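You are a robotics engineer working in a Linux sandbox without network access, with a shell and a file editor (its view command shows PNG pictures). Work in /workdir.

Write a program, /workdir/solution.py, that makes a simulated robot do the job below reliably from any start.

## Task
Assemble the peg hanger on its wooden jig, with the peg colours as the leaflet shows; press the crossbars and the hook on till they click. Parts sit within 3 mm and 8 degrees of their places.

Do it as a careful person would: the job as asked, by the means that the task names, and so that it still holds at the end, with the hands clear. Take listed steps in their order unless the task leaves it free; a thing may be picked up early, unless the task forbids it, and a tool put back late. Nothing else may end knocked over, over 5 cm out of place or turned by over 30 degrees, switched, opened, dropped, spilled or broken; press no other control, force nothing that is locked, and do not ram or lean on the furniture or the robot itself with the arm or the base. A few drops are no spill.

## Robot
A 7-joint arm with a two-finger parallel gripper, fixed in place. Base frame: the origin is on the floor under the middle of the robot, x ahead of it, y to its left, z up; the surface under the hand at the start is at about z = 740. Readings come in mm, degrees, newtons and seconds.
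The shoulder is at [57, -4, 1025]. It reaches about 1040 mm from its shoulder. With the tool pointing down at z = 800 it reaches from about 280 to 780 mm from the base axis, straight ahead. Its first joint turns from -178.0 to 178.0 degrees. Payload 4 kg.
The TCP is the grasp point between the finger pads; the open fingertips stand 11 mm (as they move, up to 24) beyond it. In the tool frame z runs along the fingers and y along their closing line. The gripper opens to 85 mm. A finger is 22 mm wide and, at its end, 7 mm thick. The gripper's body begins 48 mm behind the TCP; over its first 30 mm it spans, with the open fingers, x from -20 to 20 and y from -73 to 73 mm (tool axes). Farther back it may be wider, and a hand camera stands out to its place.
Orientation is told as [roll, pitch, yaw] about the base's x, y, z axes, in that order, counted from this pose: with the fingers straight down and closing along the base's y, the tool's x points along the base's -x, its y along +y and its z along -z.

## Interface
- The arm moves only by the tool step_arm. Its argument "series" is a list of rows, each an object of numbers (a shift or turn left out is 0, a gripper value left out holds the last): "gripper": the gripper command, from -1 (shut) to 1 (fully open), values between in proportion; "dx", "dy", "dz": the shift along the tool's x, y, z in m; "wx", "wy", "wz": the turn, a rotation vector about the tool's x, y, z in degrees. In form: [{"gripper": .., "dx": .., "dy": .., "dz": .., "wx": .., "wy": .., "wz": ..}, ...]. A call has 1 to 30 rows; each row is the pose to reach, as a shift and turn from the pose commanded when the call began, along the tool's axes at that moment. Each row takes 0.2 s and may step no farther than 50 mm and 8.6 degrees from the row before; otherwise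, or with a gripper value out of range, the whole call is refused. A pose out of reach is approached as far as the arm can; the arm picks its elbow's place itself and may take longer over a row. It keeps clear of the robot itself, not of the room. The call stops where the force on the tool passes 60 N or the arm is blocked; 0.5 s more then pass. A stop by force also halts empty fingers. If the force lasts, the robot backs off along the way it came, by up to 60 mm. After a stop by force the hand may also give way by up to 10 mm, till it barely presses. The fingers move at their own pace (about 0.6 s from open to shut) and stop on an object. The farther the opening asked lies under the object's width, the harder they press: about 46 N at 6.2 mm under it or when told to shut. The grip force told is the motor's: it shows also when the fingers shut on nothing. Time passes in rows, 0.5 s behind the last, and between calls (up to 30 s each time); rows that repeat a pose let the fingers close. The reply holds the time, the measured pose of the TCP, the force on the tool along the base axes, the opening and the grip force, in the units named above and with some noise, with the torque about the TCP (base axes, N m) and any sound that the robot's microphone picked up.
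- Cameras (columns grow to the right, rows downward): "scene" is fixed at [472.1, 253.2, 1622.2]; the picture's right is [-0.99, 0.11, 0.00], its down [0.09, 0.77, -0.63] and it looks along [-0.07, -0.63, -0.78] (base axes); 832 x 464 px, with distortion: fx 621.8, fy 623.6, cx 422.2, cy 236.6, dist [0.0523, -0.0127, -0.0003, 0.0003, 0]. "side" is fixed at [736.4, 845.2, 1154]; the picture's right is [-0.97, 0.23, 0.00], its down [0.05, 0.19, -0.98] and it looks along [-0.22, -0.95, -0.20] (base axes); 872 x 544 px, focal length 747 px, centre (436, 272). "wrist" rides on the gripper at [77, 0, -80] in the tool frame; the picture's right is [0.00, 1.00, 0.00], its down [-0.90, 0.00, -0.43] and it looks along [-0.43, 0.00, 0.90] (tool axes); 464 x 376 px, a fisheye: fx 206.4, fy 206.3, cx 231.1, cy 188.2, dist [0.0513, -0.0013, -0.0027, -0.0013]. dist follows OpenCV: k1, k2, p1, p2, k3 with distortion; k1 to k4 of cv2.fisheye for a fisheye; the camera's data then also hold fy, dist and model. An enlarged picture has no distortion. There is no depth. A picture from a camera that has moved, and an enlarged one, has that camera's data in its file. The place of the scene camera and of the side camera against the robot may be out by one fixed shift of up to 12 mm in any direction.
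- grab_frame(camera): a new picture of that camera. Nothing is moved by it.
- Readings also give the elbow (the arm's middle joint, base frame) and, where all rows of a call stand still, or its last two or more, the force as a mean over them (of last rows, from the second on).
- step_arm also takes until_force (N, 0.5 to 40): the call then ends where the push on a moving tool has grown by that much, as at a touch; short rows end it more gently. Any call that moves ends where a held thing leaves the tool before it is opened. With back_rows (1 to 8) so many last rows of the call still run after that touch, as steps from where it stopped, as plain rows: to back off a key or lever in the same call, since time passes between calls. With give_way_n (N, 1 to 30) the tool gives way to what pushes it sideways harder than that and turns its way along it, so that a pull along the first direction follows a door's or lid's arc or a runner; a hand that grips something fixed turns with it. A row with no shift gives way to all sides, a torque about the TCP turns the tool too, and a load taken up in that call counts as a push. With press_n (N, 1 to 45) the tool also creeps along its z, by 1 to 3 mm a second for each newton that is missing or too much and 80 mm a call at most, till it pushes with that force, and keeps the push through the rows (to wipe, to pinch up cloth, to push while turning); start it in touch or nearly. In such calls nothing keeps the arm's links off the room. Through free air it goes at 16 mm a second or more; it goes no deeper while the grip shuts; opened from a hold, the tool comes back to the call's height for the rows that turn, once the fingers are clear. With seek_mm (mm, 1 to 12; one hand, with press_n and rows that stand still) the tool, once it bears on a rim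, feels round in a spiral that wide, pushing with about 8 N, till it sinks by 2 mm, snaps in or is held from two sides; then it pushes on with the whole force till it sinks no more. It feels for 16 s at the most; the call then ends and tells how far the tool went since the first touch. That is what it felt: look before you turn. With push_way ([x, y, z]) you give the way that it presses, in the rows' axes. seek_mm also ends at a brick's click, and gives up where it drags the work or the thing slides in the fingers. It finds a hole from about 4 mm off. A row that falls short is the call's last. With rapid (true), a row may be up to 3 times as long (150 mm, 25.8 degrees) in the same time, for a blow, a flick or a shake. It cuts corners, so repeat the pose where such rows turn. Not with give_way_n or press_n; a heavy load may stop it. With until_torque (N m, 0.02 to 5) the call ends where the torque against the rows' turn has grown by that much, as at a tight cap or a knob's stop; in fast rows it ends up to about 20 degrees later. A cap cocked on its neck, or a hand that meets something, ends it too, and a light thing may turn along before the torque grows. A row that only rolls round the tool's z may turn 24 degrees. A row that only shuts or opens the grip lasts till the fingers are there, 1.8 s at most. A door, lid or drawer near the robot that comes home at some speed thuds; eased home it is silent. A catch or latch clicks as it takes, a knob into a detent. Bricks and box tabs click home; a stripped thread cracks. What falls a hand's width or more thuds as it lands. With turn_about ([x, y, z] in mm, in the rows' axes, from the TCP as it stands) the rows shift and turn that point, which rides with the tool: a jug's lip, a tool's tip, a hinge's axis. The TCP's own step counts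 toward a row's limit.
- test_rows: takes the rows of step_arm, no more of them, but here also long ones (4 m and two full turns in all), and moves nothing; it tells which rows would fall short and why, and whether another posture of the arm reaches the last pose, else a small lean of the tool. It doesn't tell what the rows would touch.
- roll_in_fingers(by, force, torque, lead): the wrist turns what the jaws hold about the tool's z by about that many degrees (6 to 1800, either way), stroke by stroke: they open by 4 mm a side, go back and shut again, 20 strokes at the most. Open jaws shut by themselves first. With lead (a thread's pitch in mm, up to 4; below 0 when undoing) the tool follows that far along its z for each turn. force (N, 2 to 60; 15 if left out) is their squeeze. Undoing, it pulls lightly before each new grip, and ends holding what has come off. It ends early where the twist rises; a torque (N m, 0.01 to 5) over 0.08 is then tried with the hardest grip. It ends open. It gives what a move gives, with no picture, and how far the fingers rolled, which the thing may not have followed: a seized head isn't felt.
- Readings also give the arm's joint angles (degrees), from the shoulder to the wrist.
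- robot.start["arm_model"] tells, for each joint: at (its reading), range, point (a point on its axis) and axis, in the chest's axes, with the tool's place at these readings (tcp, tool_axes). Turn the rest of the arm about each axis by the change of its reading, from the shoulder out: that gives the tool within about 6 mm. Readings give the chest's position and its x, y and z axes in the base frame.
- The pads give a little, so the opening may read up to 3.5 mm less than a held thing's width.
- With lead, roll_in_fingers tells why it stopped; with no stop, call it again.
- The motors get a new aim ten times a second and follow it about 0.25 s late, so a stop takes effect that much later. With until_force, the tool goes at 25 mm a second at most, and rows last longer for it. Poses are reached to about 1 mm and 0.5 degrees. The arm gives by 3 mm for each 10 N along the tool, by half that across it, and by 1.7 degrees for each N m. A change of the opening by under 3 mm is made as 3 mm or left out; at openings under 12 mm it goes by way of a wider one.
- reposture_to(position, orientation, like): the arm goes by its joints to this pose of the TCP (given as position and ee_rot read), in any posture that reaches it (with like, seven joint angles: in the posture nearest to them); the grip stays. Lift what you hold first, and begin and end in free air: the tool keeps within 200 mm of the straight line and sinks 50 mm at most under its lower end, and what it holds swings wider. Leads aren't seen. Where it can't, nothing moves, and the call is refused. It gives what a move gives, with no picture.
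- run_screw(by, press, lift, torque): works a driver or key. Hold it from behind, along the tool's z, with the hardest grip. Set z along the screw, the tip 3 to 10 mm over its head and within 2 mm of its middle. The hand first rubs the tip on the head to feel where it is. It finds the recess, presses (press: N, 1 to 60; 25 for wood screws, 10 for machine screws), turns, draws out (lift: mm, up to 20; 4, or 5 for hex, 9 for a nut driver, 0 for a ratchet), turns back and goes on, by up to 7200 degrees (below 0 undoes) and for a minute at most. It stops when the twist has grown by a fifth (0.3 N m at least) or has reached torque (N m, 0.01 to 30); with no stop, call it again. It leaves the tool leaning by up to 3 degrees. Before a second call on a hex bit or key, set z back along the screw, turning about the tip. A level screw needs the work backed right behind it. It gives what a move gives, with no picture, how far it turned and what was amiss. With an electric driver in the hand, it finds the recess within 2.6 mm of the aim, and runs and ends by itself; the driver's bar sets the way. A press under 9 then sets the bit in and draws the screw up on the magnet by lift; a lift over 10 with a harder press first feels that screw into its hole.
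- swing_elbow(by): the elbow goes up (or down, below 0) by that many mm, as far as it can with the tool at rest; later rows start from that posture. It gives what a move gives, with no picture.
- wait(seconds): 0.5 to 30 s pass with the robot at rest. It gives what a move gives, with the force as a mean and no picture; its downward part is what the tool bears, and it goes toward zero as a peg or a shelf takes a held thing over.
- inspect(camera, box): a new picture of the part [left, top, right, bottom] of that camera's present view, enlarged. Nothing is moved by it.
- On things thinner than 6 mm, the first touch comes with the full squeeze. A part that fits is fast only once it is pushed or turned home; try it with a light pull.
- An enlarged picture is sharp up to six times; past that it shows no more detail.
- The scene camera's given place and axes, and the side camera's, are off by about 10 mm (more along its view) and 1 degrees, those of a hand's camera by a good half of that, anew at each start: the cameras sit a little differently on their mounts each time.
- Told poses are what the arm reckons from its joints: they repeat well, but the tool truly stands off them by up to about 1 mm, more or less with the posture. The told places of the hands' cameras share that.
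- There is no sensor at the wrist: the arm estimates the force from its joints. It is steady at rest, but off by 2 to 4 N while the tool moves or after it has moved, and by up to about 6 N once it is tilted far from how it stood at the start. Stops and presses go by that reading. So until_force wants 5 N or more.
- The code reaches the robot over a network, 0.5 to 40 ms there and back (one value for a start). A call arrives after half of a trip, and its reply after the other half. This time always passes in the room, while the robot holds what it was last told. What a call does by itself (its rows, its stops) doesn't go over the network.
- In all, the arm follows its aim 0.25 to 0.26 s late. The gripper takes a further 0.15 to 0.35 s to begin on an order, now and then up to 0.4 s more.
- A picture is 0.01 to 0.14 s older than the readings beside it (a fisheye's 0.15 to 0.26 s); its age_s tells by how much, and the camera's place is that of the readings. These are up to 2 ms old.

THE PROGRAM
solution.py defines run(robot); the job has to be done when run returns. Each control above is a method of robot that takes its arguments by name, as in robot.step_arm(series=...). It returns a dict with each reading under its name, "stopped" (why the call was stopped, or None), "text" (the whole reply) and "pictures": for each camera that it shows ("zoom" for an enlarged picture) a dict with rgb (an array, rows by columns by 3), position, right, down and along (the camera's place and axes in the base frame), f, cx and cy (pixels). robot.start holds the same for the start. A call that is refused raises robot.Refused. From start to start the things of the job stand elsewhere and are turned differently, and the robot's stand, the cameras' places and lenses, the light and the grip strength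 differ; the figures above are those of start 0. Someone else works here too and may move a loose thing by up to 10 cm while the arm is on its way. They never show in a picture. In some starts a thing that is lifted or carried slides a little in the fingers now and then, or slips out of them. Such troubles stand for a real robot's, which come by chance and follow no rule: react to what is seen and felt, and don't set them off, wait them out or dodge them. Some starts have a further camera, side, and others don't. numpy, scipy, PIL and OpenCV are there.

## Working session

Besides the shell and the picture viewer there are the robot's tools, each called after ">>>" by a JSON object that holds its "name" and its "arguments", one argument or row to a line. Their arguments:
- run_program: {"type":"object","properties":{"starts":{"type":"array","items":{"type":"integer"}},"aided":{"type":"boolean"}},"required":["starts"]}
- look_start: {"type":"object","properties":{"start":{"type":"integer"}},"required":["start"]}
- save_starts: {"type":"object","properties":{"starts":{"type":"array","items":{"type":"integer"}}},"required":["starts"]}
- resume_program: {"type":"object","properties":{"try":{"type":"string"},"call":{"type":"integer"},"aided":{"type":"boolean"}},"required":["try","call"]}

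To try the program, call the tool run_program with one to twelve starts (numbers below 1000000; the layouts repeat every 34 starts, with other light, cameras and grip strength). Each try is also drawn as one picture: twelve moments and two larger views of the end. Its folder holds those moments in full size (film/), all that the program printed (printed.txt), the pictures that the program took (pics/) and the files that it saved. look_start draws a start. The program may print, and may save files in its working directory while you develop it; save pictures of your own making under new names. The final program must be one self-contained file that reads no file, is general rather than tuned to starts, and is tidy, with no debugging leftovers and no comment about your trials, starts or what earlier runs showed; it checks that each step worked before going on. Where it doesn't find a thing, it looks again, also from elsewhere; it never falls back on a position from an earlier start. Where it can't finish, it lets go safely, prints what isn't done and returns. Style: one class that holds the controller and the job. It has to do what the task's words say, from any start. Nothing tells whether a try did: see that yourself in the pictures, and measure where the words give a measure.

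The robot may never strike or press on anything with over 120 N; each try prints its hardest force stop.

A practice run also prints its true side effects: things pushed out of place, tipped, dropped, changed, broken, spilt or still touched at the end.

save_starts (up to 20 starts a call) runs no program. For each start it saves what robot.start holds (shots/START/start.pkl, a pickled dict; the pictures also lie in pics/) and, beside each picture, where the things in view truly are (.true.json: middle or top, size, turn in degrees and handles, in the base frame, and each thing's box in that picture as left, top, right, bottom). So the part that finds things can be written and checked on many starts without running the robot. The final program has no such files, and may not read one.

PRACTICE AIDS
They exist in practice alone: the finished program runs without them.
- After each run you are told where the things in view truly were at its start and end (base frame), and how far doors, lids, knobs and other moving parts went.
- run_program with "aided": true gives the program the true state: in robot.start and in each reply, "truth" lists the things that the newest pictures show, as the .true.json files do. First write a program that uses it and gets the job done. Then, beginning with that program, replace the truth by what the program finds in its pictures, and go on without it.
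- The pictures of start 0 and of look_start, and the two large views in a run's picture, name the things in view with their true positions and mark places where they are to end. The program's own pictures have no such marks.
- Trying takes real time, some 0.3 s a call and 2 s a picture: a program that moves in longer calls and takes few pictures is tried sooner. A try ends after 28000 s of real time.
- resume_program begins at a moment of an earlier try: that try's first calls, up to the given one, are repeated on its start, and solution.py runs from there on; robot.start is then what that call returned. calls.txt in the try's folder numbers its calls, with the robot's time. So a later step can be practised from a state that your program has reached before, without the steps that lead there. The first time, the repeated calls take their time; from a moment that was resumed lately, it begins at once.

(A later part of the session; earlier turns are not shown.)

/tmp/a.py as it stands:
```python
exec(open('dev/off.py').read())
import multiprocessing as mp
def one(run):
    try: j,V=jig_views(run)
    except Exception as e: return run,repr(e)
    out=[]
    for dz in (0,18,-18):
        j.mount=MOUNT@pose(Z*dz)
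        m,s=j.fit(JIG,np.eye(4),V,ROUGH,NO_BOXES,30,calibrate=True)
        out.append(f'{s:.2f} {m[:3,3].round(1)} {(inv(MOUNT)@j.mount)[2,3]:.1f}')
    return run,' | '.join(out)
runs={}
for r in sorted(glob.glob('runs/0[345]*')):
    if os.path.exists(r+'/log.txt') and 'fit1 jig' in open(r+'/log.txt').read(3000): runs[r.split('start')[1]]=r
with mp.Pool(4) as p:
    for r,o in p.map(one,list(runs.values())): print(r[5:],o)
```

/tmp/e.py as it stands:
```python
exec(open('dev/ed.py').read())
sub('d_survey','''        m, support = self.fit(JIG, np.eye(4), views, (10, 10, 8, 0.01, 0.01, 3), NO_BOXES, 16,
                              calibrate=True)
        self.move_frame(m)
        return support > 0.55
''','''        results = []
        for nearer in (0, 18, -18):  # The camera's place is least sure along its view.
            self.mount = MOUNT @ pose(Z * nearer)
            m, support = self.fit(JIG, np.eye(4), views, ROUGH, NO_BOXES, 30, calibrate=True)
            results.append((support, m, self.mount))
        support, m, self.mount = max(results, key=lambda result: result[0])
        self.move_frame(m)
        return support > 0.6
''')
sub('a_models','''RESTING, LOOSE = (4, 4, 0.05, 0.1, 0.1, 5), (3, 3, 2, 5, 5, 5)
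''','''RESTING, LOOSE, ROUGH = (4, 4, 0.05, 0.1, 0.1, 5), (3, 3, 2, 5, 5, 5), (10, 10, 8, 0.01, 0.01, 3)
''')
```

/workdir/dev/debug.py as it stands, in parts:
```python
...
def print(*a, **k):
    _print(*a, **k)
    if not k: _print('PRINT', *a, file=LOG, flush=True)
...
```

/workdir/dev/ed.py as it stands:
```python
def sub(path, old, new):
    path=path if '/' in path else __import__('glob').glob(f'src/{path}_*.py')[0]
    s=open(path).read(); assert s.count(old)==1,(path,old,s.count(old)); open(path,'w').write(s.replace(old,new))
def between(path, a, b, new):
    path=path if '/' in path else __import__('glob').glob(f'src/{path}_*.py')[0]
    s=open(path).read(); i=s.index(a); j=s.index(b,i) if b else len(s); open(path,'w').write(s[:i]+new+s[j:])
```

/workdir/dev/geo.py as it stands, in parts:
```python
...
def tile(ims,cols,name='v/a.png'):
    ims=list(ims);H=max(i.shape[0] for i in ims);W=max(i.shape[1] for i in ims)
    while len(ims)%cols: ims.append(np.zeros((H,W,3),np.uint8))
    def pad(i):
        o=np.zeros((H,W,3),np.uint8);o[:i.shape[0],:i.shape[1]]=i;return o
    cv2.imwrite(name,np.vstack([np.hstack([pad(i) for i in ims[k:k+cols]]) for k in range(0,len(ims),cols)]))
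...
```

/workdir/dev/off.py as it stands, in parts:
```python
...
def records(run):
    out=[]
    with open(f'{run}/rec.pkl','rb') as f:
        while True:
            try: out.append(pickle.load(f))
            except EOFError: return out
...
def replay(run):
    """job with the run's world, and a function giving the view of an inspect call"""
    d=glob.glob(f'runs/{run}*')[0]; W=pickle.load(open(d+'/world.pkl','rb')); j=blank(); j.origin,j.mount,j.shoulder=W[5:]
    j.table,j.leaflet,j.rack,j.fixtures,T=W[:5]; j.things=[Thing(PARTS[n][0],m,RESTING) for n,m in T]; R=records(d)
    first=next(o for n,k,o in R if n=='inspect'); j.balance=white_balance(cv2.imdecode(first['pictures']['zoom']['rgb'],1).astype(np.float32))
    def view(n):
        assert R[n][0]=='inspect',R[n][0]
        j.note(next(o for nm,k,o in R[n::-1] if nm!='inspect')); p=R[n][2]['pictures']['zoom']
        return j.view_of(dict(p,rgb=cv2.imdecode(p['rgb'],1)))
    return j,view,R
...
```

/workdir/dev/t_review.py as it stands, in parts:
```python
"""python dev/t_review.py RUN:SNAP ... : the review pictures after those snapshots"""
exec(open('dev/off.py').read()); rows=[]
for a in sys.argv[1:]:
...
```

```bash
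cd /workdir && sed -i "s/sub('d_survey'/sub('d'/; s/sub('a_models'/sub('a'/" /tmp/e.py && python /tmp/e.py && sed -i 's/Pool(4)/Pool(2)/' /tmp/a.py && time python /tmp/a.py
```

```text
035_start218 0.97 [-9.3  0.9 -0.7] -3.9 | 0.97 [-9.3  0.9 -0.7] -3.9 | 0.97 [-9.3  0.9 -0.7] -3.9
035_start219 0.95 [-3.2 -0.2 -0.4] -2.4 | 0.95 [-3.2 -0.2 -0.4] -2.4 | 0.95 [-3.2 -0.2 -0.4] -2.4
035_start220 0.96 [-2.1  2.9 -0.7] -5.9 | 0.96 [-2.1  2.9 -0.8] -5.9 | 0.96 [-2.1  2.9 -0.7] -5.9
035_start222 0.96 [-12.9  -1.9   0. ] 6.9 | 0.96 [-12.9  -1.9   0. ] 6.9 | 0.96 [-12.9  -1.9   0. ] 6.9
036_start342 0.97 [-12.9  -4.8  -0.5] -1.0 | 0.97 [-12.9  -4.8  -0.6] -1.0 | 0.97 [-12.9  -4.8  -0.5] -1.0
036_start344 0.96 [ 4.1 -1.6 -1.1] 0.8 | 0.96 [ 4.1 -1.6 -1.1] 0.8 | 0.96 [ 4.1 -1.6 -1.1] 0.8
036_start348 0.96 [-5.4 -2.3 -0.1] 0.4 | 0.96 [-5.4 -2.3 -0.1] 0.4 | 0.96 [-5.4 -2.3 -0.1] 0.4
036_start350 0.95 [  1.7 -11.5  -0.3] 1.9 | 0.95 [  1.7 -11.5  -0.3] 2.0 | 0.95 [  1.7 -11.5  -0.3] 1.9
036_start352 0.95 [-5.3 -3.6 -0.4] -6.2 | 0.95 [-5.3 -3.6 -0.4] -6.2 | 0.95 [-5.3 -3.6 -0.4] -6.2
036_start357 0.95 [ 0.2  4.6 -0.3] -7.5 | 0.95 [ 0.2  4.6 -0.3] -7.5 | 0.95 [ 0.2  4.6 -0.3] -7.5
036_start364 0.97 [-8.6  1.5 -0.4] 5.8 | 0.97 [-8.6  1.5 -0.4] 5.8 | 0.97 [-8.6  1.5 -0.4] 5.8
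036_start367 0.98 [ 1.7 -2.2  0.1] 13.4 | 0.98 [ 1.7 -2.2  0.1] 13.4 | 0.98 [ 1.7 -2.2  0.1] 13.4
038_start340 0.96 [-8.7  3.4  0.2] 0.8 | 0.96 [-8.7  3.4  0.2] 0.8 | 0.96 [-8.7  3.4  0.2] 0.8
038_start351 0.96 [15.1  6.6  0.9] 2.3 | 0.96 [15.1  6.6  0.9] 2.3 | 0.96 [15.1  6.6  0.9] 2.2
038_start353 0.94 [-5.4 -6.5  0.3] -9.7 | 0.94 [-5.4 -6.5  0.3] -9.6 | 0.94 [-5.4 -6.5  0.3] -9.7
038_start359 0.97 [-16.    2.6  -0.3] -1.4 | 0.97 [-16.    2.6  -0.4] -1.4 | 0.97 [-16.    2.6  -0.3] -1.4
038_start360 0.97 [-7.9  2.6 -0.3] -5.1 | 0.97 [-7.9  2.6 -0.3] -5.1 | 0.97 [-7.9  2.6 -0.3] -5.1
038_start361 0.96 [-7.8 -1.7 -0.5] -1.6 | 0.96 [-7.8 -1.7 -0.5] -1.6 | 0.96 [-7.8 -1.7 -0.5] -1.6
038_start362 0.95 [ -3.2 -10.3  -0.2] 1.2 | 0.95 [ -3.2 -10.3  -0.2] 1.2 | 0.95 [ -3.2 -10.3  -0.2] 1.2
038_start363 0.96 [-8.6 -1.3 -0.1] 3.7 | 0.96 [-8.6 -1.3 -0.1] 3.7 | 0.96 [-8.6 -1.3 -0.1] 3.7
038_start365 0.97 [3.3 3.6 0. ] 2.2 | 0.97 [3.3 3.6 0. ] 2.2 | 0.97 [3.3 3.6 0. ] 2.2
038_start371 0.97 [ 2.7 -0.2 -1. ] 9.1 | 0.97 [ 2.7 -0.2 -1. ] 9.1 | 0.97 [ 2.7 -0.2 -1. ] 9.1
039_start366 0.96 [-7.   3.3 -0.6] 8.8 | 0.96 [-7.   3.3 -0.6] 8.8 | 0.96 [-7.   3.3 -0.6] 8.7
039_start368 0.97 [-14.    0.8  -0.3] -1.8 | 0.97 [-14.    0.8  -0.3] -1.8 | 0.97 [-14.    0.8  -0.3] -1.8
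039_start369 0.97 [ 1.7 -6.6 -0.2] 0.4 | 0.97 [ 1.7 -6.6 -0.3] 0.4 | 0.97 [ 1.7 -6.6 -0.2] 0.4
039_start370 0.97 [-5.9  2.1 -0.2] 0.1 | 0.97 [-5.9  2.1 -0.2] 0.1 | 0.97 [-5.9  2.1 -0.2] 0.1
039_start372 0.96 [ 3.2 -2.2 -0.3] -2.4 | 0.96 [ 3.2 -2.2 -0.3] -2.4 | 0.96 [ 3.2 -2.2 -0.3] -2.4
039_start373 0.96 [-0.9 -3.6 -0.2] 2.1 | 0.96 [-0.9 -3.6 -0.2] 2.1 | 0.96 [-0.9 -3.6 -0.2] 2.1
046_start400 0.97 [-3.7 -3.8 -0.4] -4.1 | 0.97 [-3.7 -3.8 -0.4] -4.1 | 0.97 [-3.7 -3.8 -0.4] -4.1
046_start401 0.95 [-1.4 12.9 -0.2] 15.4 | 0.95 [-1.4 12.9 -0.2] 15.4 | 0.95 [-1.4 12.9 -0.2] 15.4
046_start402 0.97 [-2.2 -7.   0.2] 2.2 | 0.97 [-2.2 -7.   0.2] 2.2 | 0.97 [-2.2 -7.   0.2] 2.2
046_start403 0.97 [-3.6  1.9 -0.2] -1.2 | 0.97 [-3.6  1.9 -0.2] -1.2 | 0.97 [-3.6  1.9 -0.2] -1.2
046_start404 0.96 [-16.  -12.1  -0.4] -4.4 | 0.96 [-16.  -12.1  -0.4] -4.4 | 0.96 [-16.  -12.1  -0.4] -4.4
046_start405 0.94 [ 0.3 -6.3 -0.4] -3.8 | 0.94 [ 0.3 -6.3 -0.4] -3.8 | 0.94 [ 0.3 -6.3 -0.4] -3.8
046_start406 0.96 [-0.9 13.9  0.1] 24.2 | 0.96 [-0.9 13.9  0.1] 24.2 | 0.21 [ 1.5 12.2 15.3] -9.4
046_start407 0.96 [-2.8  6.3 -1. ] 5.4 | 0.96 [-2.8  6.3 -1. ] 5.4 | 0.96 [-2.8  6.3 -1. ] 5.4
051_start408 0.95 [-2.2  4.6  0.1] 4.9 | 0.95 [-2.2  4.6  0.1] 4.9 | 0.95 [-2.2  4.6  0.1] 4.9
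051_start409 0.95 [-12.1  -7.2  -0.3] -1.5 | 0.95 [-12.1  -7.2  -0.4] -1.5 | 0.95 [-12.1  -7.2  -0.3] -1.5
051_start410 0.98 [-9.5 19.3  0.5] 21.4 | 0.98 [-9.5 19.3  0.5] 21.4 | 0.14 [-2.5 13.3 10.8] -18.4
051_start411 0.89 [-8.  -2.9 -1. ] 3.7 | 0.89 [-8.  -2.9 -1. ] 3.7 | 0.89 [-8.  -2.9 -1. ] 3.7
051_start412 0.93 [-5.   2.8 -0.3] -7.1 | 0.93 [-5.   2.8 -0.3] -7.1 | 0.93 [-5.   2.8 -0.3] -7.1
051_start413 0.95 [-5.7  1.  -0.2] -11.3 | 0.95 [-5.7  1.  -0.2] -11.3 | 0.95 [-5.7  1.  -0.2] -11.3
051_start414 0.96 [ 3.1  6.1 -0.2] 1.9 | 0.97 [ 3.1  6.1 -0.2] 1.9 | 0.96 [ 3.1  6.1 -0.2] 1.9
051_start415 0.97 [-1.7 -2.3 -0.5] 9.2 | 0.97 [-1.7 -2.3 -0.5] 9.2 | 0.96 [-1.7 -2.3 -0.5] 9.2
real	0m34.208s
user	0m59.538s
sys	0m1.349s
```

```bash
cd /workdir && awk '/^#224 PICK/,/^#305/' runs/051_start409/log.txt | cut -c1-190 | head -110
```

```text
#224 PICK crossbar [278.6 44.8 0][-0 0 64.9] site [0 0 4] w 19 side 1 tilt 0 0 0 cost 5 -> [-75 0 80][0 0 90]
#225  step19 g29 [279 42.8 96.6] psi 65 lean 0 err [0.4 -2.1 0.6] 0.3 F [0 0 0] op 28.8  
#226  step3  [278.6 44.9 97] psi 65 lean 0 err [0 0.1 1] 0.3 F [0 -1 -1] op 28.8  
#227  fit304 crossbar v1 sup 0.99 [278.8 45.1 0][-0 0 64.9] d [0.2 0.2 -0] [-0 0 0]
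#228  step3  [278.8 45.6 86] psi 65 lean 0 err [0 0.5 0] 0.3 F [0 1 1] op 28.8  
#229  step18 uf [278.7 45 25.6] psi 65 lean 0 err [-0.1 -0.1 -0.4] 0.3 F [-1 0 0] op 28.8  
#230  step3 g0 [278.8 45.2 25.6] psi 65 lean 0 err [0.1 0.1 -0.4] 0.2 F [0 0 -1] op 18.9  
#231  step7  [279.1 45.2 65.7] psi 65 lean 0 err [0.4 0.1 -0.3] 0.2 F [-1 0 -1] op 18.9  
#231 INSERT crossbar
#232  step14  [-75 0.7 139.1] psi 90 lean 0 err [0 0.7 -1.4] 0.2 F [-1 -1 0] op 18.9  
#233  fit305 crossbar v1 sup 0.98 [0.3 0 25.8][0.1 179.7 0] d [0.3 0 0.3] [0 -0.1 -0]
#234  fit306 spine v1 sup 0.90 [0.3 0.1 70][0 0 0] d [0.3 0.1 -0] [0 0 0]
#235  step3  [-75 0.7 129.6] psi 90 lean 0 err [-0.3 0.3 0.8] 0.3 F [0 0 1] op 18.9  
#236  step3  [-75 0.7 129.5] psi 90 lean 0 err [-0.3 0.3 0.7] 0.4 F [-1 0 1] op 18.9  
#237  step3  [-74.8 0.7 128.7] psi 90 lean 0 err [-0.1 0.2 -0.1] 0.2 F [0 -1 0] op 18.9  
#238  step9 uf [-74.6 0.4 120.5] psi 90 lean 0 err [0.1 -0.1 -0.3] 0.2 F [1 -1 2] op 18.9  
#239  step12 uf [-74.7 0.2 106.5] psi 90 lean 0 err [-0.1 -0.2 3.2] 0.2 F [-1 1 6] op 18.9  
#239   in at [-0.2 0.1 0.7][-0.1 0.1 0.2]
#240  step3  [-74.7 0.2 106.5] psi 90 lean 0 err [-0.1 -0.2 6.2] 0.3 F [-2 2 11] op 18.9  
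#241  step3  [-74.7 0.2 106.4] psi 90 lean 0 err [-0.1 -0.2 9.1] 0.3 F [-3 4 15] op 18.9  
#242  step3  [-74.8 0.2 106.4] psi 90 lean 1 err [-0.2 -0.2 12.1] 0.3 F [-4 5 19] op 18.9  
#243  step3  [-74.8 0.2 106.3] psi 90 lean 1 err [-0.2 -0.2 15] 0.3 F [-5 6 24] op 18.9  
#244  step3  [-74.9 0.2 106.2] psi 90 lean 1 err [-0.3 -0.1 17.9] 0.4 F [-6 8 28] op 18.9  
#245  step3  [-74.9 0.2 106.6] psi 90 lean 1 err [-0 -0 1.9] 0.0 F [-1 0 4] op 18.9  
#246  step3 g27 [-74.9 0.2 104.6] psi 90 lean 1 err [0 0 -0.1] 0.0 F [0 -1 2] op 27.3  
#247  step7  [-74.9 0.8 174.6] psi 90 lean 1 err [-0.1 -0.2 0] 0.0 F [0 -1 0] op 27.3  
#248  fit307 crossbar v1 sup 0.94 [-75.3 -0.3 80.9][-0.1 -0.2 90.2] d [-0.6 -0.2 0.9] [0 -0.2 0.1]
#248 PRESS_HOME
#249  step16 g18 [-74.7 -0.2 181.9] psi 0 lean 0 err [-0 -0.2 -0] 0.3 F [0 -2 -2] op 18.3  
#250  step3  [-74.7 -0.5 176.7] psi 0 lean 0 err [-0 -0.4 -0.2] 0.3 F [1 -1 0] op 18.3  
#251  step21 uf [-74.7 -0.1 113.9] psi 0 lean 0 err [-0 -0 5] 0.3 F [0 0 2] op 18.3 stopped in row 20: the force on the tool chan ["stopped in row 20: the force on the tool changed by as muc
#252  step3  [-74.8 -0.2 113.8] psi 0 lean 0 err [-0.1 -0.1 2.9] 0.1 F [-1 1 6] op 18.3  
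#253  step3  [-74.8 -0.2 113.7] psi 0 lean 0 err [-0.1 -0.1 5.8] 0.1 F [-1 2 10] op 18.3  
#254  step3  [-74.8 -0.3 113.6] psi 0 lean 0 err [-0.1 -0.2 8.7] 0.2 F [-2 4 14] op 18.9  
#255  step3  [-75.5 -2.6 112.6] psi 0 lean 0 err [-0.8 -2.5 10.7] 0.2 F [-1 2 15] op 18.0  ['heard: snap']
#256  step2  [-75.5 -2.5 112.7] psi 0 lean 0 err [-0.1 0.1 1.6] 0.1 F [0 2 4] op 18.0  
#257  step6  [-74.5 -0.2 182.3] psi 0 lean 0 err [0.2 -0.1 0.4] 0.4 F [-1 0 -2] op 17.7  
#257 PICK red peg [-185.2 90.6 5.9][-0 0 -0.3] site [0 0 62] w 12 side -1 tilt 0 0 0 cost 0 -> [75 -68 51][0 0 0]
#259  step29 g21 [-185.2 90.7 146.7] psi 179 lean 0 err [-0 0.1 -0.2] 0.3 F [0 -2 0] op 20.8  
#260  fit308 red peg v1 sup 0.83 [-185.3 90.6 6][-0 0 -0.1] d [-0.1 0 0] [0 -0 0.2]
#261  step3  [-185.2 91.3 137.4] psi -180 lean 0 err [0.1 0.6 0.4] 0.2 F [0 -1 1] op 20.8  
#262  step18 uf [-185.8 90.9 76.8] psi 180 lean 0 err [-0.5 0.3 -0.2] 0.1 F [0 -1 0] op 20.8  
#263  step3 g0 [-185.4 89.8 76.8] psi 180 lean 0 err [-0.1 -0.8 -0.2] 0.1 F [0 -1 1] op 12.1  
#264  step7  [-185.5 90.1 116.8] psi 180 lean 0 err [-0.2 -0.6 -0.2] 0.1 F [0 -1 0] op 12.1  
#264 INSERT red peg
#265  step14  [75.1 -50.8 174.2] psi 180 lean 0 err [0.2 -0.8 -0.6] 0.0 F [0 -1 0] op 12.1  
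#266  fit309 red peg v1 sup 0.94 [0.1 -0.1 70.8][-179.8 0.3 0.1] d [0 0 -0.1] [0.2 0.1 -0.2]
#267  step3  [74.8 -49.6 167.5] psi 180 lean 0 err [-0.1 0.2 -0.3] 0.3 F [-1 0 0] op 12.1  
#268  step16 uf [74.6 -49.9 158.8] psi 180 lean 0 err [-0.4 -0.1 12] 0.3 F [1 -1 2] op 12.1 stopped in row 10: the force on the tool chan ["stopped in row 10: the force on the tool changed b
#269  step3  [75.1 -49.7 164.1] psi 179 lean 1 err [0.1 0.1 0.3] 0.6 F [2 0 -1] op 11.5  
#270  fit310 red peg v1 sup 0.94 [-0 0.8 70.8][179.6 -0.5 0.1] d [-0 0 -0] [0.1 0 -0.1]
#270  fit311 crossbar v1 sup 0.91 [74.4 -1.2 80][-0 -0 -90.1] d [-0.6 -1.2 0] [-0 0 -0.1]
#271  step3  [74.5 -68.5 162.6] psi 180 lean 0 err [0.2 0.4 -0.2] 0.3 F [-1 -1 0] op 11.5  
#272  step7 uf [74.6 -68.5 157.6] psi 180 lean 0 err [0.3 0.4 0.2] 0.3 F [0 -1 1] op 11.5  
#273  fit312 crossbar v1 sup 0.84 [74.3 -1.1 80.2][-0.1 -0.1 -90] d [-0.1 0.1 0.2] [-0.1 0 0.1]
#274  step4 uf [74.6 -68.9 155.5] psi 180 lean 0 err [0.3 0 0.3] 0.3 F [0 -1 1] op 11.5  
#275  fit313 crossbar v1 sup 0.84 [74.3 -1.2 80.4][-0.1 -0.1 -90] d [-0.1 -0 0.3] [-0.1 0 0.1]
#276  step16 uf [74.4 -69 121.7] psi 180 lean 0 err [0.1 -0 -0.1] 0.3 F [0 -3 2] op 11.5  
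#276   in at [-0.2 -0.1 19.9][-0.1 0.3 -0.1]
#277  step3 g20 [74.4 -69 121.7] psi 180 lean 0 err [0.1 -0 -0.1] 0.3 F [-1 -3 2] op 20.5  
#278  step7  [75 -68.3 191.5] psi 180 lean 0 err [0.3 0.2 -0.2] 0.0 F [-1 0 0] op 20.5  
#279  fit314 red peg v1 sup 0.99 [74.4 -69 31.8][0 -0 1.1] d [0 0.2 0.8] [0 -0 1.2]
#279 PICK red peg [-225.4 50.8 6][-0 0 -0.3] site [0 0 62] w 12 side -1 tilt 0 0 0 cost 0 -> [75 -33 51][0 0 0]
#280  step11 g21 [-225.4 50.9 147.4] psi 180 lean 0 err [-0.1 0.1 0.4] 0.3 F [0 -1 0] op 20.5  
#281  fit315 red peg v1 sup 0.85 [-225.5 50.6 6][-0 0 -0] d [-0 -0.2 0] [0 -0 0.3]
#282  step3  [-225.3 51.1 137.6] psi -180 lean 0 err [0.1 0.5 0.6] 0.3 F [-2 -1 0] op 20.5  
#283  step18 uf [-225.6 50.8 76.9] psi -180 lean 0 err [-0.2 0.2 -0.1] 0.3 F [0 0 2] op 20.5  
#284  step3 g0 [-225.6 50.8 77] psi -180 lean 0 err [-0.2 0.2 0] 0.3 F [0 0 2] op 12.1  
#285  step7  [-225.5 50.2 116.8] psi -180 lean 0 err [-0.1 -0.5 -0.2] 0.3 F [1 0 -1] op 12.1  
#285 INSERT red peg
#286  step14  [74.9 -50.4 174.5] psi -180 lean 0 err [0.1 -0.4 -0.5] 0.2 F [-1 0 -1] op 11.5  
#287  fit316 red peg v1 sup 0.94 [0.1 -0.1 71.3][-179.8 0 0] d [-0.1 -0.1 0.2] [0.4 0.1 -0]
#288  step3  [74.9 -49.7 167.5] psi -180 lean 0 err [-0 0 -0.7] 0.3 F [0 -1 0] op 11.5  
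#289  step16 uf [75.4 -50.3 158.4] psi -180 lean 0 err [0.4 -0.5 11.2] 0.2 F [1 -1 0] op 12.1 stopped in row 9: the force on the tool chang ["stopped in row 9: the force on the tool changed 
#290  step3  [74.5 -49.5 165.2] psi -180 lean 0 err [0 0.3 1.8] 0.1 F [1 1 -2] op 12.1  
#291  fit317 red peg v1 sup 0.13 [0.2 1.5 70.4][179.6 0.2 0.1] d [-0.2 1 -0] [-0.4 -0 0.1]
#291  fit346 crossbar v1 sup 0.00 [75 0 80][-0 -0 -90] d [0 0 0] [0 0 0]
PRINT the crossbar is not where it should be
#292  step9  [74.3 -49.4 224.4] psi -180 lean 0 err [-0.2 0.1 -0.8] 0.0 F [0 0 0] op 12.1  
#292 SET_DOWN
#293  step10  [209.2 51.9 108.2] psi -179 lean 6 err [0.4 -0.3 -0.4] 0.3 F [-1 -2 0] op 11.5  
#294  step18 uf [208.5 52 64.6] psi -179 lean 6 err [-0.3 -0.1 0] 0.3 F [1 -2 1] op 11.5  
#295  step2  [208.6 52.1 64.6] psi -179 lean 6 err [0.1 0.1 0.3] 0.0 F [0 -2 1] op 11.5  
#296  step3 g20 [208.6 52.1 64.6] psi -179 lean 6 err [0.1 0.1 0.3] 0.0 F [0 -2 1] op 20.5  
#297  step8  [201.2 50.6 134.2] psi -179 lean 6 err [0.1 -0 0] 0.0 F [0 0 0] op 20.5  
#297 REVIEW
#299  step32 g85 [-16.4 30.1 248.3] psi 0 lean 15 err [-0.1 0.1 0.6] 0.2 F [-2 -1 -1] op 85.2  
#301  step20 g85 [-0.2 66.2 243.2] psi 90 lean 20 err [-0.2 1.2 -0.2] 0.2 F [0 -2 -1] op 85.2  
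#303  step20 g85 [16.2 29.1 247.3] psi -180 lean 15 err [-0.1 -0.9 -0.4] 0.3 F [0 -1 0] op 85.2  
#304  fit347 spine v3 sup 0.00 [0 0 70][0 0 0] d [0 0 0] [0 0 0]
#304 JOIN
#304 PUT_BACK
#305  step21 g85 [330 95.7 224.9] psi 90 lean 25 err [-0 -0.3 -0.1] 0.3 F [-1 -1 0] op 85.2  
```

```bash
cd /workdir && cat src/f_handle.py | head -420
```

```text
    # ------------------------------------------------------------------------------ handling

    def measure(self, thing, spread, reach=5.0, view=None, guess=None):
        """The thing's pose as seen from where the hand is now."""
        guess = thing.pose if guess is None else guess
        view = view or self.look(apply(guess, thing.kind.points))
        screens = np.vstack([self.obstacles(thing), moved(self.tool, self.body(self.opening))])
        m, support = self.fit(thing.kind, guess, [view], spread, screens, reach)
        if support < 0.4:
            raise Trouble(f"the {thing.kind.name} is not where it should be")
        return m

    def check_hold(self):
        name = self.held.kind.name
        if self.opening < 1.8:
            self.held = None
            raise Trouble(f"the {name} is not in the fingers")
        if not -5.5 < self.opening - self.held_width < 3:
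            raise Trouble(f"the {name} is askew in the fingers")

    def measure_grip(self, spread=IN_FINGERS, also=np.zeros((0, 3))):
        """Looks how the held thing sits in the fingers now; the view also takes in other points."""
        self.check_hold()
        kind, expected = self.held.kind, self.tool @ self.grip
        shown = kind.solids[0] if kind is HOOK else kind
        view = self.look(np.vstack([apply(expected, shown.points), also]), 12)
        view.opening -= 2
        axes = frame(self.tool[:3, 3], self.tool[:3, 1], -Z)
        m, support = self.fit(kind, expected, [view], spread, NO_BOXES, 4, axes)
        if kind is HOOK:  # Too little of it shows to tell which way it may have slid.
            support = 1.4 * support * (distance(m, expected) < 2.5)
        elif support < 0.6:
            pads = apply(self.tool, Z * 20)
            slides = [pose(shift) @ spun(pads, axes[:3, 1] * turn) @ expected
                      for shift in (0 * Z, -8 * Z, 10 * axes[:3, 0], -10 * axes[:3, 0])
                      for turn in (0, -8, 8, -18, 18, -32, 32)]
            fits = [self.fit(kind, slid, [view], SLID, NO_BOXES, 6, axes) for slid in slides]
            best = max(fits, key=lambda result: result[1] - 0.015 * norm(
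                apply(result[0] @ inv(expected), pads) - pads))
            if best[1] > support + 0.2:
                m, support = best
        if support < 0.35:
            raise Trouble(f"the {kind.name} cannot be made out in the fingers")
        self.grip = inv(self.tool) @ m
        return view

    def pick(self, thing, plan):
        """Grips and lifts a thing; where the fingers come near its floor, they feel for it."""
        kind, site = thing.kind, plan.site
        self.travel(backed(gripping(kind, thing.pose, plan), HOVER), plan.opening)
        thing.pose = self.measure(thing, thing.spread)
        tool = gripping(kind, thing.pose, plan)
        self.failed_grips.append((thing.pose, tool))
        floors = np.vstack([self.obstacles(thing), TABLE])
        doubt = 1.2 if thing.spread is RESTING else 6
        touches = gap(moved(backed(tool, -doubt), finger_boxes(site.width + 1)), floors, 1) < 0
        self.settle(backed(tool, HOVER - 10), 1.2)
        met = self.feel((backed(tool, 10), 5), (backed(tool, -(doubt + 3) * touches), 2))
        short = (inv(self.tool) @ tool)[2, 3]
        if short > 2.5:
            raise Trouble(f"the fingers met something near the {kind.name}")
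        if met or touches:
            lift = short + 0.5 + tip_reach(site.width) - tip_reach(plan.opening)
            self.settle(backed(tool, lift * met), 1.0)
        self.set_fingers(0)
        if not max(site.width - 5.5, 3) < self.opening < site.width + 3:
            self.set_fingers(max(plan.opening, self.opening + RELEASE))
            raise Trouble(f"the fingers have missed the {kind.name}")
        self.held, self.held_width = thing, self.opening
        self.grip = held_by(self.tool, thing.pose, site)
        self.move(self.line(self.aim, raised(self.aim, 40), 10))
        self.check_hold()
        self.failed_grips.pop()

    def let_go(self):
        """Opens the fingers a little and backs away from the held thing."""
        self.held.pose, self.held = self.tool @ self.grip, None
        self.set_fingers(max(self.opening, self.held_width) + RELEASE)
        near, far = backed(self.tool, 12), backed(self.tool, HOVER)
        self.move(self.line(self.aim, near, 6) + self.line(near, far, 20))

    def touch_down(self, target):
        """Takes the held thing to a place and lowers it till it rests on the table."""
        overhang = -corners(moved(target, self.held.kind.boxes))[..., 2].min()
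        tool = target @ inv(self.grip)
        self.travel(raised(tool, 40 + overhang))
        self.check_hold()
        self.feel((raised(tool, 5), 4), (raised(tool, -4), 1.5))
        self.step(self.line(self.aim, raised(self.tool, -0.3), 20) * 2)

    def set_down(self, target):
        thing = self.held
        self.touch_down(target)
        self.let_go()
        thing.pose, thing.spread = rested(thing.kind, thing.pose, 0), RESTING

    def press(self, most):
        """Pushes down harder and harder till a click is heard or that force is reached."""
        for _ in range(14):
            if self.clicked or self.push - self.idle_push > most:
                break
            if self.step([raised(self.aim, -1.5)] + [raised(self.aim, -3)] * 2):
                break
        self.step(self.line(self.aim, raised(self.tool, -1.5), 8))

    def press_home(self, kind, seat):
        """Pushes a thing down into its seat with the fingertips, hard if it has to click."""
        tools = [backed(frame(apply(seat, Z * kind.shoulder), way, -Z), tip_reach(kind.straddle))
                 for way in (Y, -Y)]
        tool = min(tools, key=lambda m: abs(self.posture(m).roll))
        self.travel(backed(tool, HOVER), kind.straddle)
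        self.settle(backed(tool, HOVER - 5), 1.2)
        self.feel((backed(tool, 15 + kind.drop), 5), (backed(tool, -3 if kind.clicks else 1), 2))
        self.press(48 if kind.clicks else 0)
        self.move(self.line(self.aim, backed(tool, HOVER), 20))

    def gauge(self, seat):
        """Touches the crossbar with the held peg, over a post, to learn how low its tip hangs.

        Gives a view of the tip and of the crossbar's end.
        """
        side = np.sign(seat[1, 3])
        spot = raised(pose(Y * (side * POST - seat[1, 3])) @ seat, PEG_SHANK)
        self.travel(raised(spot, 16) @ inv(self.grip))
        self.measure_grip()
        self.settle(raised(spot, 9) @ inv(self.grip))
        if not self.feel((raised(spot, -12) @ inv(self.grip), 1.5)):
            raise Trouble("the peg does not touch the crossbar")
        peg = self.tool @ self.grip
        ray = peg[:3, 3] - (self.tool @ self.mount)[:3, 3]
        self.grip = inv(self.tool) @ pose(ray * (spot[2, 3] - peg[2, 3]) / ray[2]) @ peg
        self.move(self.line(self.aim, raised(spot, 5) @ inv(self.grip), 8))
        return self.measure_grip(GAUGED, [spot[:3, 3] + Y * side * (BAR_REACH - POST)])

    def aim_at(self, step, seat):
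        """Measures the held thing and what it is to go on; gives how far that has shifted."""
        base, view = step.on.thing, None
        if step.kind.drop:
            view = self.gauge(seat)
        else:
            self.travel(raised(seat, step.kind.entry + 16) @ inv(self.grip))
            self.measure_grip()
        return self.measure(base, IN_JIG, 3, view) @ inv(base.pose)

    def lies_level(self, bar, m):
        view = self.look(apply(m, bar.kind.points))
        screens = np.vstack([self.obstacles(bar), moved(self.tool, self.body(self.opening))])
        m, support = self.fit(bar.kind, m, [view], (0.4, 0.4, 1, 3, 0.1, 0.3), screens, 3)
        return support > 0.4 and slant(m[:3, 2]) < 1.6

    def seek(self):
        """Feels round on a rim for the opening; tells whether the held thing has sunk in."""
        rim = self.tool[2, 3]
        self.step([self.aim] * 2, press_n=9, seek_mm=3)
        return self.tool[2, 3] < rim - 2

    def insert(self, step, seat):
        """Brings the held thing into its seat, aiming anew each time that it meets a rim.

        A push on the rim of an outer hole would tip the hanger over long before it is felt,
        so there the crossbar is looked at as soon as the peg's tip is in.
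        """
        kind, base = step.kind, step.on.thing

        def tool(height):
            return raised(target, height) @ inv(self.grip)

        def enters():
            if abs(seat[1, 3]) > POST:
                return all(not self.feel((tool(kind.entry - depth), 1.2))
                           and self.lies_level(base, shift @ base.pose) for depth in (1.4, 3.6))
            return not self.feel((tool(kind.entry - 4), 1.2)) or (kind.clicks and self.seek())

        for miss in ((0, 0), (0, 0), (1, 0), (-1, 0), (0, 1), (0, -1)):
            shift = self.aim_at(step, seat)
            target = pose((*miss, 0)) @ shift @ seat
            self.settle(tool(kind.entry + 4), 1.0)
            self.clicked = False
            if enters():
                target[:2, 3] = (self.tool @ self.grip)[:2, 3] if kind.clicks else target[:2, 3]
                height = min(kind.drop + 5, (self.tool @ self.grip)[2, 3] - target[2, 3])
                self.feel((tool(height), 3), (tool(kind.drop or -2.5), 1.5))
                if self.clicked or (self.tool @ self.grip)[2, 3] - target[2, 3] < kind.drop + 4.5:
                    return target
            self.move(self.line(self.aim, tool(kind.entry + 16), 3))
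        raise Trouble(f"the {kind.name} does not go into its seat")

    def shove(self, thing, start, end, place):
        """Makes a stroke against a thing, comes back the same way and finds the thing again."""
        self.travel(backed(start, REACH_IN), None if self.held else 0)
        self.settle(backed(start, REACH_IN - 10), 1.2)
        if not self.feel((start, 4)):
            self.feel((end, 3))
            self.move(self.line(self.aim, start, 8))
        self.move(self.line(self.aim, backed(start, REACH_IN), 10))
        self.forget(thing)
        self.search(thing.kind, self.close_ups(place))
        if self.missing(thing.kind):
            raise Trouble(f"the {thing.kind.name} is out of sight")
        return self.things[-1]

    def take_rake(self):
        """Takes a standing peg by its head, to reach with it where the fingers cannot."""
        options = [(grip, thing) for thing in self.things
                   if thing.kind.drop and not thing.seated and slant(thing.pose[:3, 2]) < 3
                   for grip in self.grips(thing, thing.pose, SQUARE)
                   if grip.tilt == 0 and grip.site.depth == 6.5]
        if options:
            grip, thing = min(options, key=lambda option: option[0].cost)
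            self.pick(thing, grip)

    def can_grip(self, thing):
        return any(self.grips(thing, thing.pose, twists) for twists in (SQUARE, TWISTED))

    def shove_free(self, thing):
        """Shoves a thing till it can be gripped; gives it as it is found then."""
        for _ in range(8):
            if self.can_grip(thing):
                break
            if self.held:
                self.measure_grip()
            stroke = self.best_stroke(thing)
            if stroke:
                thing = self.shove(thing, *stroke)
            elif self.held:
                break
            else:
                self.take_rake()
        if self.held:
            self.put_away()
        return thing

    def put_away(self):
        """Lays the held thing down in a free place, without relying on how it is held."""
        thing, obstacles = self.held, self.obstacles()

        def cost(option):
            tool = option[0] @ inv(self.grip)
            return (min(self.strain(tool, self.opening + RELEASE, obstacles, NO_BOXES), 200)
                    + 4 * slant(tool[:3, 2], -Z) + 1000 * (not self.reaches(tool)) + option[1])

        options = [option for rest in thing.kind.rests for option in self.stopovers(thing, rest)]
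        if not options:
            raise Trouble(f"there is no room for the {thing.kind.name}")
        self.held_width = self.opening
        self.set_down(min(options, key=cost)[0])

    # ------------------------------------------------------------------------------ the job

    def steps(self, colours):
        """The leaflet's steps: the kind of part, its seat and the step that it builds on."""
        jig = SimpleNamespace(thing=Thing(JIG, np.eye(4), RESTING))
        spine = Step(SPINE, pose(Z * CRADLE_FLOOR), jig)
        level = CRADLE_FLOOR + SPINE_HEIGHT
        bars = {x: Step(CROSSBAR, pose((x, 0, level), Z * 90), spine) for x in BAR_PLACES}
        pegs = [Step(kind, pose((x, y, level + BAR_HEIGHT - PEG_SHANK)), bars[x])
                for (x, y), kind in sorted(colours.items(), key=lambda item: (
                    list(PEGS).index(item[1].colour), item[0][1]))]
        return [spine, *bars.values(), *pegs, Step(HOOK, pose(Z * (level + BAR_HEIGHT)), spine)]

    @staticmethod
    def seats(step):
        return [(raised(step.seat, step.kind.drop) @ turn, 0) for turn in step.kind.likes]

    def move_aside(self, thing, seats=None):
        """Puts a thing in a free place, if possible one from which it can go on to its seat."""
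        thing = self.shove_free(thing)
        grips = self.grips(thing, thing.pose, SQUARE)
        if not grips or grips[0].cost > 30:
            grips = cheapest_first(grips + self.grips(thing, thing.pose, TWISTED))
        rests, roll = thing.kind.rests, 90 * round(np.arctan2(*thing.pose[2, 1:3]) / (np.pi / 2))
        if roll and not thing.kind.small:  # Let go on an edge, it tips onto the next face.
            rests, seats = [pose(Z * 8, X * (roll - 52 * np.sign(roll)))], None
        for goals in (seats, None):
            plan = self.detour(thing, grips, goals, rests)
            if plan:
                self.pick(thing, plan)
                return self.set_down(plan.target)
        raise Trouble(f"there is no way to take the {thing.kind.name}")

    def turn_over(self, bar):
        """Lays a crossbar on the table, takes it by one end and turns it over like a page.

        The hand swings it past upright; the rest of the way it stands on its foot and pivots in
        the fingers.
        """
        def lowered(turn, degrees):
            return (turn.target @ spun(X * BAR_REACH, Y * degrees)
                    @ spun(turn.site.at, Y * -1.8 * degrees) @ inv(turn.hold))

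        flat, obstacles, ways = self.stopovers(bar, np.eye(4)), self.obstacles(bar), []
        leaning = [(m @ PAST_UPRIGHT, handicap) for m, handicap in flat]
        for plan in self.plans(bar, self.grips(bar, bar.pose, SQUARE), flat):
            ends = [grip for grip in self.grips(bar, plan.target, SQUARE) if grip.site.at[0] < -POST]
            for turn in self.plans(bar, ends, leaning):
                strain = self.strain(lowered(turn, 60), turn.opening, obstacles, NO_BOXES)
                ways += [(plan.cost + turn.cost + strain, plan, turn)] * bool(strain < np.inf)
        if not ways:
            raise Trouble("there is no room to turn the crossbar over")
        _, plan, turn = min(ways, key=lambda way: way[0])
        self.pick(bar, plan)
        self.set_down(plan.target)
        self.pick(bar, turn)
        self.touch_down(turn.target)
        self.feel(*[(lowered(turn, degrees), 4) for degrees in range(5, 61, 5)])
        self.let_go()

    def fetch(self, step):
        """Picks up a part, by way of the table if it lies the wrong way; gives its seat."""
        kind, seats = step.kind, self.seats(step)
        for _ in range(4):
            loose = [thing for thing in self.things if thing.kind is kind and not thing.seated]
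            if not loose:
                raise Trouble(f"no {kind.name} is to be found")
            ways = [(plan, thing) for thing in loose
                    for plan in self.direct(thing, thing.pose, seats)]
            if ways:
                plan, thing = min(ways, key=lambda way: way[0].cost + 2 * room_to_hanger(way[1]))
                self.pick(thing, plan)
                return raised(plan.target, -kind.drop)
            self.move_aside(loose[0], seats)
        raise Trouble(f"the {kind.name} cannot be turned the right way")

    def height_over(self, thing, place):
        return self.measure(thing, SEATED, guess=place)[2, 3] - place[2, 3]

    def do(self, step):
        """Carries out a step and makes sure, by its click or by a look, that its part is home."""
        kind, seat = step.kind, self.fetch(step)
        thing, place, seen_home = self.held, self.insert(step, seat), False
        try:
            if not kind.drop:
                self.press(kind.push * (norm(self.grip[:2, 3]) < 30))
            if kind is HOOK and not self.clicked:
                raise Trouble("the hook does not click")
            self.let_go()
            if not self.clicked:
                seen_home = self.height_over(thing, place) < 3 and not kind.clicks
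                if not seen_home and (kind.clicks or kind.drop):
                    self.press_home(kind, place)
                    seen_home = not kind.clicks and self.height_over(thing, place) < 4.5
        finally:
            if self.clicked or seen_home:
                thing.pose, thing.seated, step.thing = seat, True, thing
        if not step.thing and kind is CROSSBAR and self.height_over(thing, place) < 2:
            self.turn_over(thing)
            raise Trouble("the crossbar does not click with this face up")
        if not step.thing:
            raise Trouble(f"the {kind.name} is not home")

    def check_pin(self, step):
        """Looks from the side for the spine's pin; a spine on its back is taken out again."""
        foot, tip = apply(step.seat, [Z * SPINE_HEIGHT, Z * 26])
        view = self.look_from(tip + (0, -115, 140), 90, -10, [foot, tip])
        self.screen([view], NO_BOXES)
        shows = self.evidence([view], SPINE.colour, space(foot - 4 * X, tip + 4 * X, (1, 1, 16)))
        if shows[1].max() < shows[0].max() - 0.5:
            spine, step.thing = step.thing, None
            spine.seated, spine.pose = False, step.seat @ spun(Z * SPINE_HEIGHT / 2, X * 180)
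            self.move_aside(spine)
            raise Trouble("the spine was on its back")

    def join(self, spine):
        """Lets the seated parts count as one thing, the hanger."""
        riders = [thing for thing in self.things if thing.seated and thing is not spine]
        self.hanger = Thing(hanger_shape(spine, riders), spine.pose, RESTING)
        self.things = [thing for thing in self.things if not thing.seated] + [self.hanger]

    def put_back(self, step):
        """Finds the hanger and sets it into the jig, the same way round as before."""
        kind, last = self.hanger.kind, self.hanger.pose
        self.forget(self.hanger)
        self.search(kind, self.overview())
        if self.missing(kind):
            self.things.append(self.hanger)
            raise Trouble("the hanger is not to be seen")
        self.hanger = self.things[-1]
        self.hanger.pose = self.hanger.pose @ pose(turn=Z * 180 * (self.hanger.pose[:3, 0] @ last[:3, 0] < 0))
        self.do(Step(kind, step.seat, step.on))
        self.forget(self.hanger)
        self.things, self.hanger = self.things + [step.thing, *kind.riders], None

    def review(self, steps):
        """Looks at the hanger from several sides, sets it right and notes which pegs are home."""
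        def in_place(thing, least_support, most_error):
            m, support = self.fit(thing.kind, thing.pose, views, LOOSE, self.obstacles(thing), 3)
            errors = (apply(m, thing.kind.on) - apply(thing.pose, thing.kind.on)) * (1, 1, 0.6)
            return support > least_support and norm(errors, axis=1).mean() < most_error

        spine, joined = steps[0].thing, steps[1].thing
        if not spine:
            return
        for _ in range(3):
            if self.hanger:
                self.put_back(steps[0])
            views = [self.look_from(eye, heading, lean, corners(HANGER)[0]) for eye, heading, lean in (
                ((-70, 30, 345), 0, 15), ((0, 20, 345), 90, 20), ((70, 30, 345), 180, 15))]
            if not joined or in_place(spine, 0.3, 2.5):
                break
            self.join(spine)
        else:
            raise Trouble("the hanger is out of the jig")
        for step in steps:
            if step.thing and (step.kind.drop or not joined) and not in_place(step.thing, 0.2, 5):
                print(f"a {step.kind.name} is out of its seat")
                step.thing.seated, step.thing = False, None
            elif step.kind.drop and step.on.thing and not step.thing:
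                peg = Thing(step.kind, step.seat, RESTING)
                if in_place(peg, 0.5, 3):
                    peg.seated, step.thing = True, peg
                    self.things.append(peg)

    def free_hand(self):
        """Gets the hand out of touch, and empty."""
        self.move(self.line(self.aim, self.drawn_in(raised(self.tool, 60)), 10))
        if self.held and self.opening > 1.8:
            self.put_away()
        self.held = None
```

```bash
cd /workdir && cat > /tmp/a.py <<'E'
exec(open('dev/off.py').read())
R=records('runs/051_start409')
ims=[]
for n in (279,287,291,300,302,304):
    if R[n][0]!='inspect': print(n,R[n][0]); continue
    im=cv2.imdecode(R[n][2]['pictures']['zoom']['rgb'],1)[:,:,::-1].copy(); cv2.putText(im,str(n),(5,20),0,0.7,(0,255,0),2); ims.append(im)
tile(ims,3,'/tmp/t.png')
for n in range(286,293): print(n,R[n][0],R[n][2]['text'][:600].replace('\n',' | ') if R[n][0]!='inspect' else '')
E
python /tmp/a.py; tail -5 runs/051_start409/printed.txt; ls runs/051_start409 | grep -v "^fit\|^snap"
```

```text
286 step_arm clock: 580.7 | position: [520.4, -449.0, 914.2] | ee_rot: [0.2, 0.2, -134.7] | wrist_force: [-1.2, -0.2, -0.8] | mean force: [-0.98, -0.34, -0.78] | wrist_torque: [-0.05, -0.26, -0.03] | opening: 11.5 | finger_force: 37.5 | joint angles: [-52.2, 54.3, -22.1, 47.7, 17.9, 80.5, 81.2] | elbow: [264.1, -272.0, 1273.0] | joints allow a turn about the tool's z of: [280.0, -100.0] | chest position: [0.0, -0.2, 1025.0] | chest axes: [[1.0, 0.0, 0.0], [0.0, 1.0, 0.0], [0.0, 0.0, 1.0]]
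287 inspect 
288 step_arm clock: 581.9 | position: [519.9, -448.5, 907.2] | ee_rot: [0.2, 0.2, -134.7] | wrist_force: [-0.2, -1.3, 0.0] | mean force: [-0.14, -1.4, -0.01] | wrist_torque: [0.12, -0.23, -0.09] | opening: 11.5 | finger_force: 37.5 | joint angles: [-52.3, 54.4, -22.1, 48.7, 18.0, 79.4, 81.0] | elbow: [264.2, -272.8, 1271.9] | joints allow a turn about the tool's z of: [280.0, -100.0] | chest position: [0.0, -0.2, 1025.0] | chest axes: [[1.0, 0.0, 0.0], [0.0, 1.0, 0.0], [0.0, 0.0, 1.0]]
289 step_arm clock: 584.3 | position: [520.6, -448.6, 898.1] | ee_rot: [0.3, 0.1, -134.7] | wrist_force: [1.4, -0.6, 0.4] | wrist_torque: [-0.02, 0.07, 0.06] | opening: 12.1 | finger_force: 37.8 | joint angles: [-52.3, 54.7, -21.9, 49.8, 18.1, 77.9, 80.7] | elbow: [264.1, -274.0, 1269.9] | joints allow a turn about the tool's z of: [280.0, -100.0] | chest position: [0.0, -0.2, 1025.0] | chest axes: [[1.0, 0.0, 0.0], [0.0, 1.0, 0.0], [0.0, 0.0, 1.0]] | stopped in row 9: the force on the tool changed by as much as was asked; the commanded pose now lies on the row's line, as far along as the tool got
290 step_arm clock: 585.4 | position: [519.4, -448.6, 904.9] | ee_rot: [0.4, 0.1, -134.7] | wrist_force: [0.7, 1.0, -1.9] | mean force: [0.63, 1.05, -1.38] | wrist_torque: [-0.27, 0.01, 0.04] | opening: 12.1 | finger_force: 37.5 | joint angles: [-52.4, 54.2, -21.9, 49.5, 17.9, 78.5, 80.9] | elbow: [261.9, -272.9, 1272.8] | joints allow a turn about the tool's z of: [280.0, -100.0] | chest position: [0.0, -0.2, 1025.0] | chest axes: [[1.0, 0.0, 0.0], [0.0, 1.0, 0.0], [0.0, 0.0, 1.0]]
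291 inspect 
292 step_arm clock: 588.3 | position: [519.2, -448.7, 964.1] | ee_rot: [0.4, 0.1, -134.7] | wrist_force: [-0.2, -0.1, 0.0] | mean force: [0.01, -0.34, -0.23] | wrist_torque: [-0.15, -0.16, -0.13] | opening: 12.1 | finger_force: 38.1 | joint angles: [-51.4, 52.5, -21.9, 41.8, 17.2, 87.5, 82.3] | elbow: [262.1, -262.9, 1283.0] | joints allow a turn about the tool's z of: [280.0, -100.0] | chest position: [0.0, -0.2, 1025.0] | chest axes: [[1.0, 0.0, 0.0], [0.0, 1.0, 0.0], [0.0, 0.0, 1.0]]
the hanger is not to be seen
the hanger is not to be seen
the hanger is not to be seen
Not done: red peg, red peg, red peg, yellow peg, yellow peg, yellow peg, yellow peg, blue peg, blue peg, blue peg, blue peg, hook
calls 583 cpu 227 clock 1010.1
calls.txt
film
film.png
log.txt
pics
printed.txt
rec.pkl
solution.py
world.pkl
```

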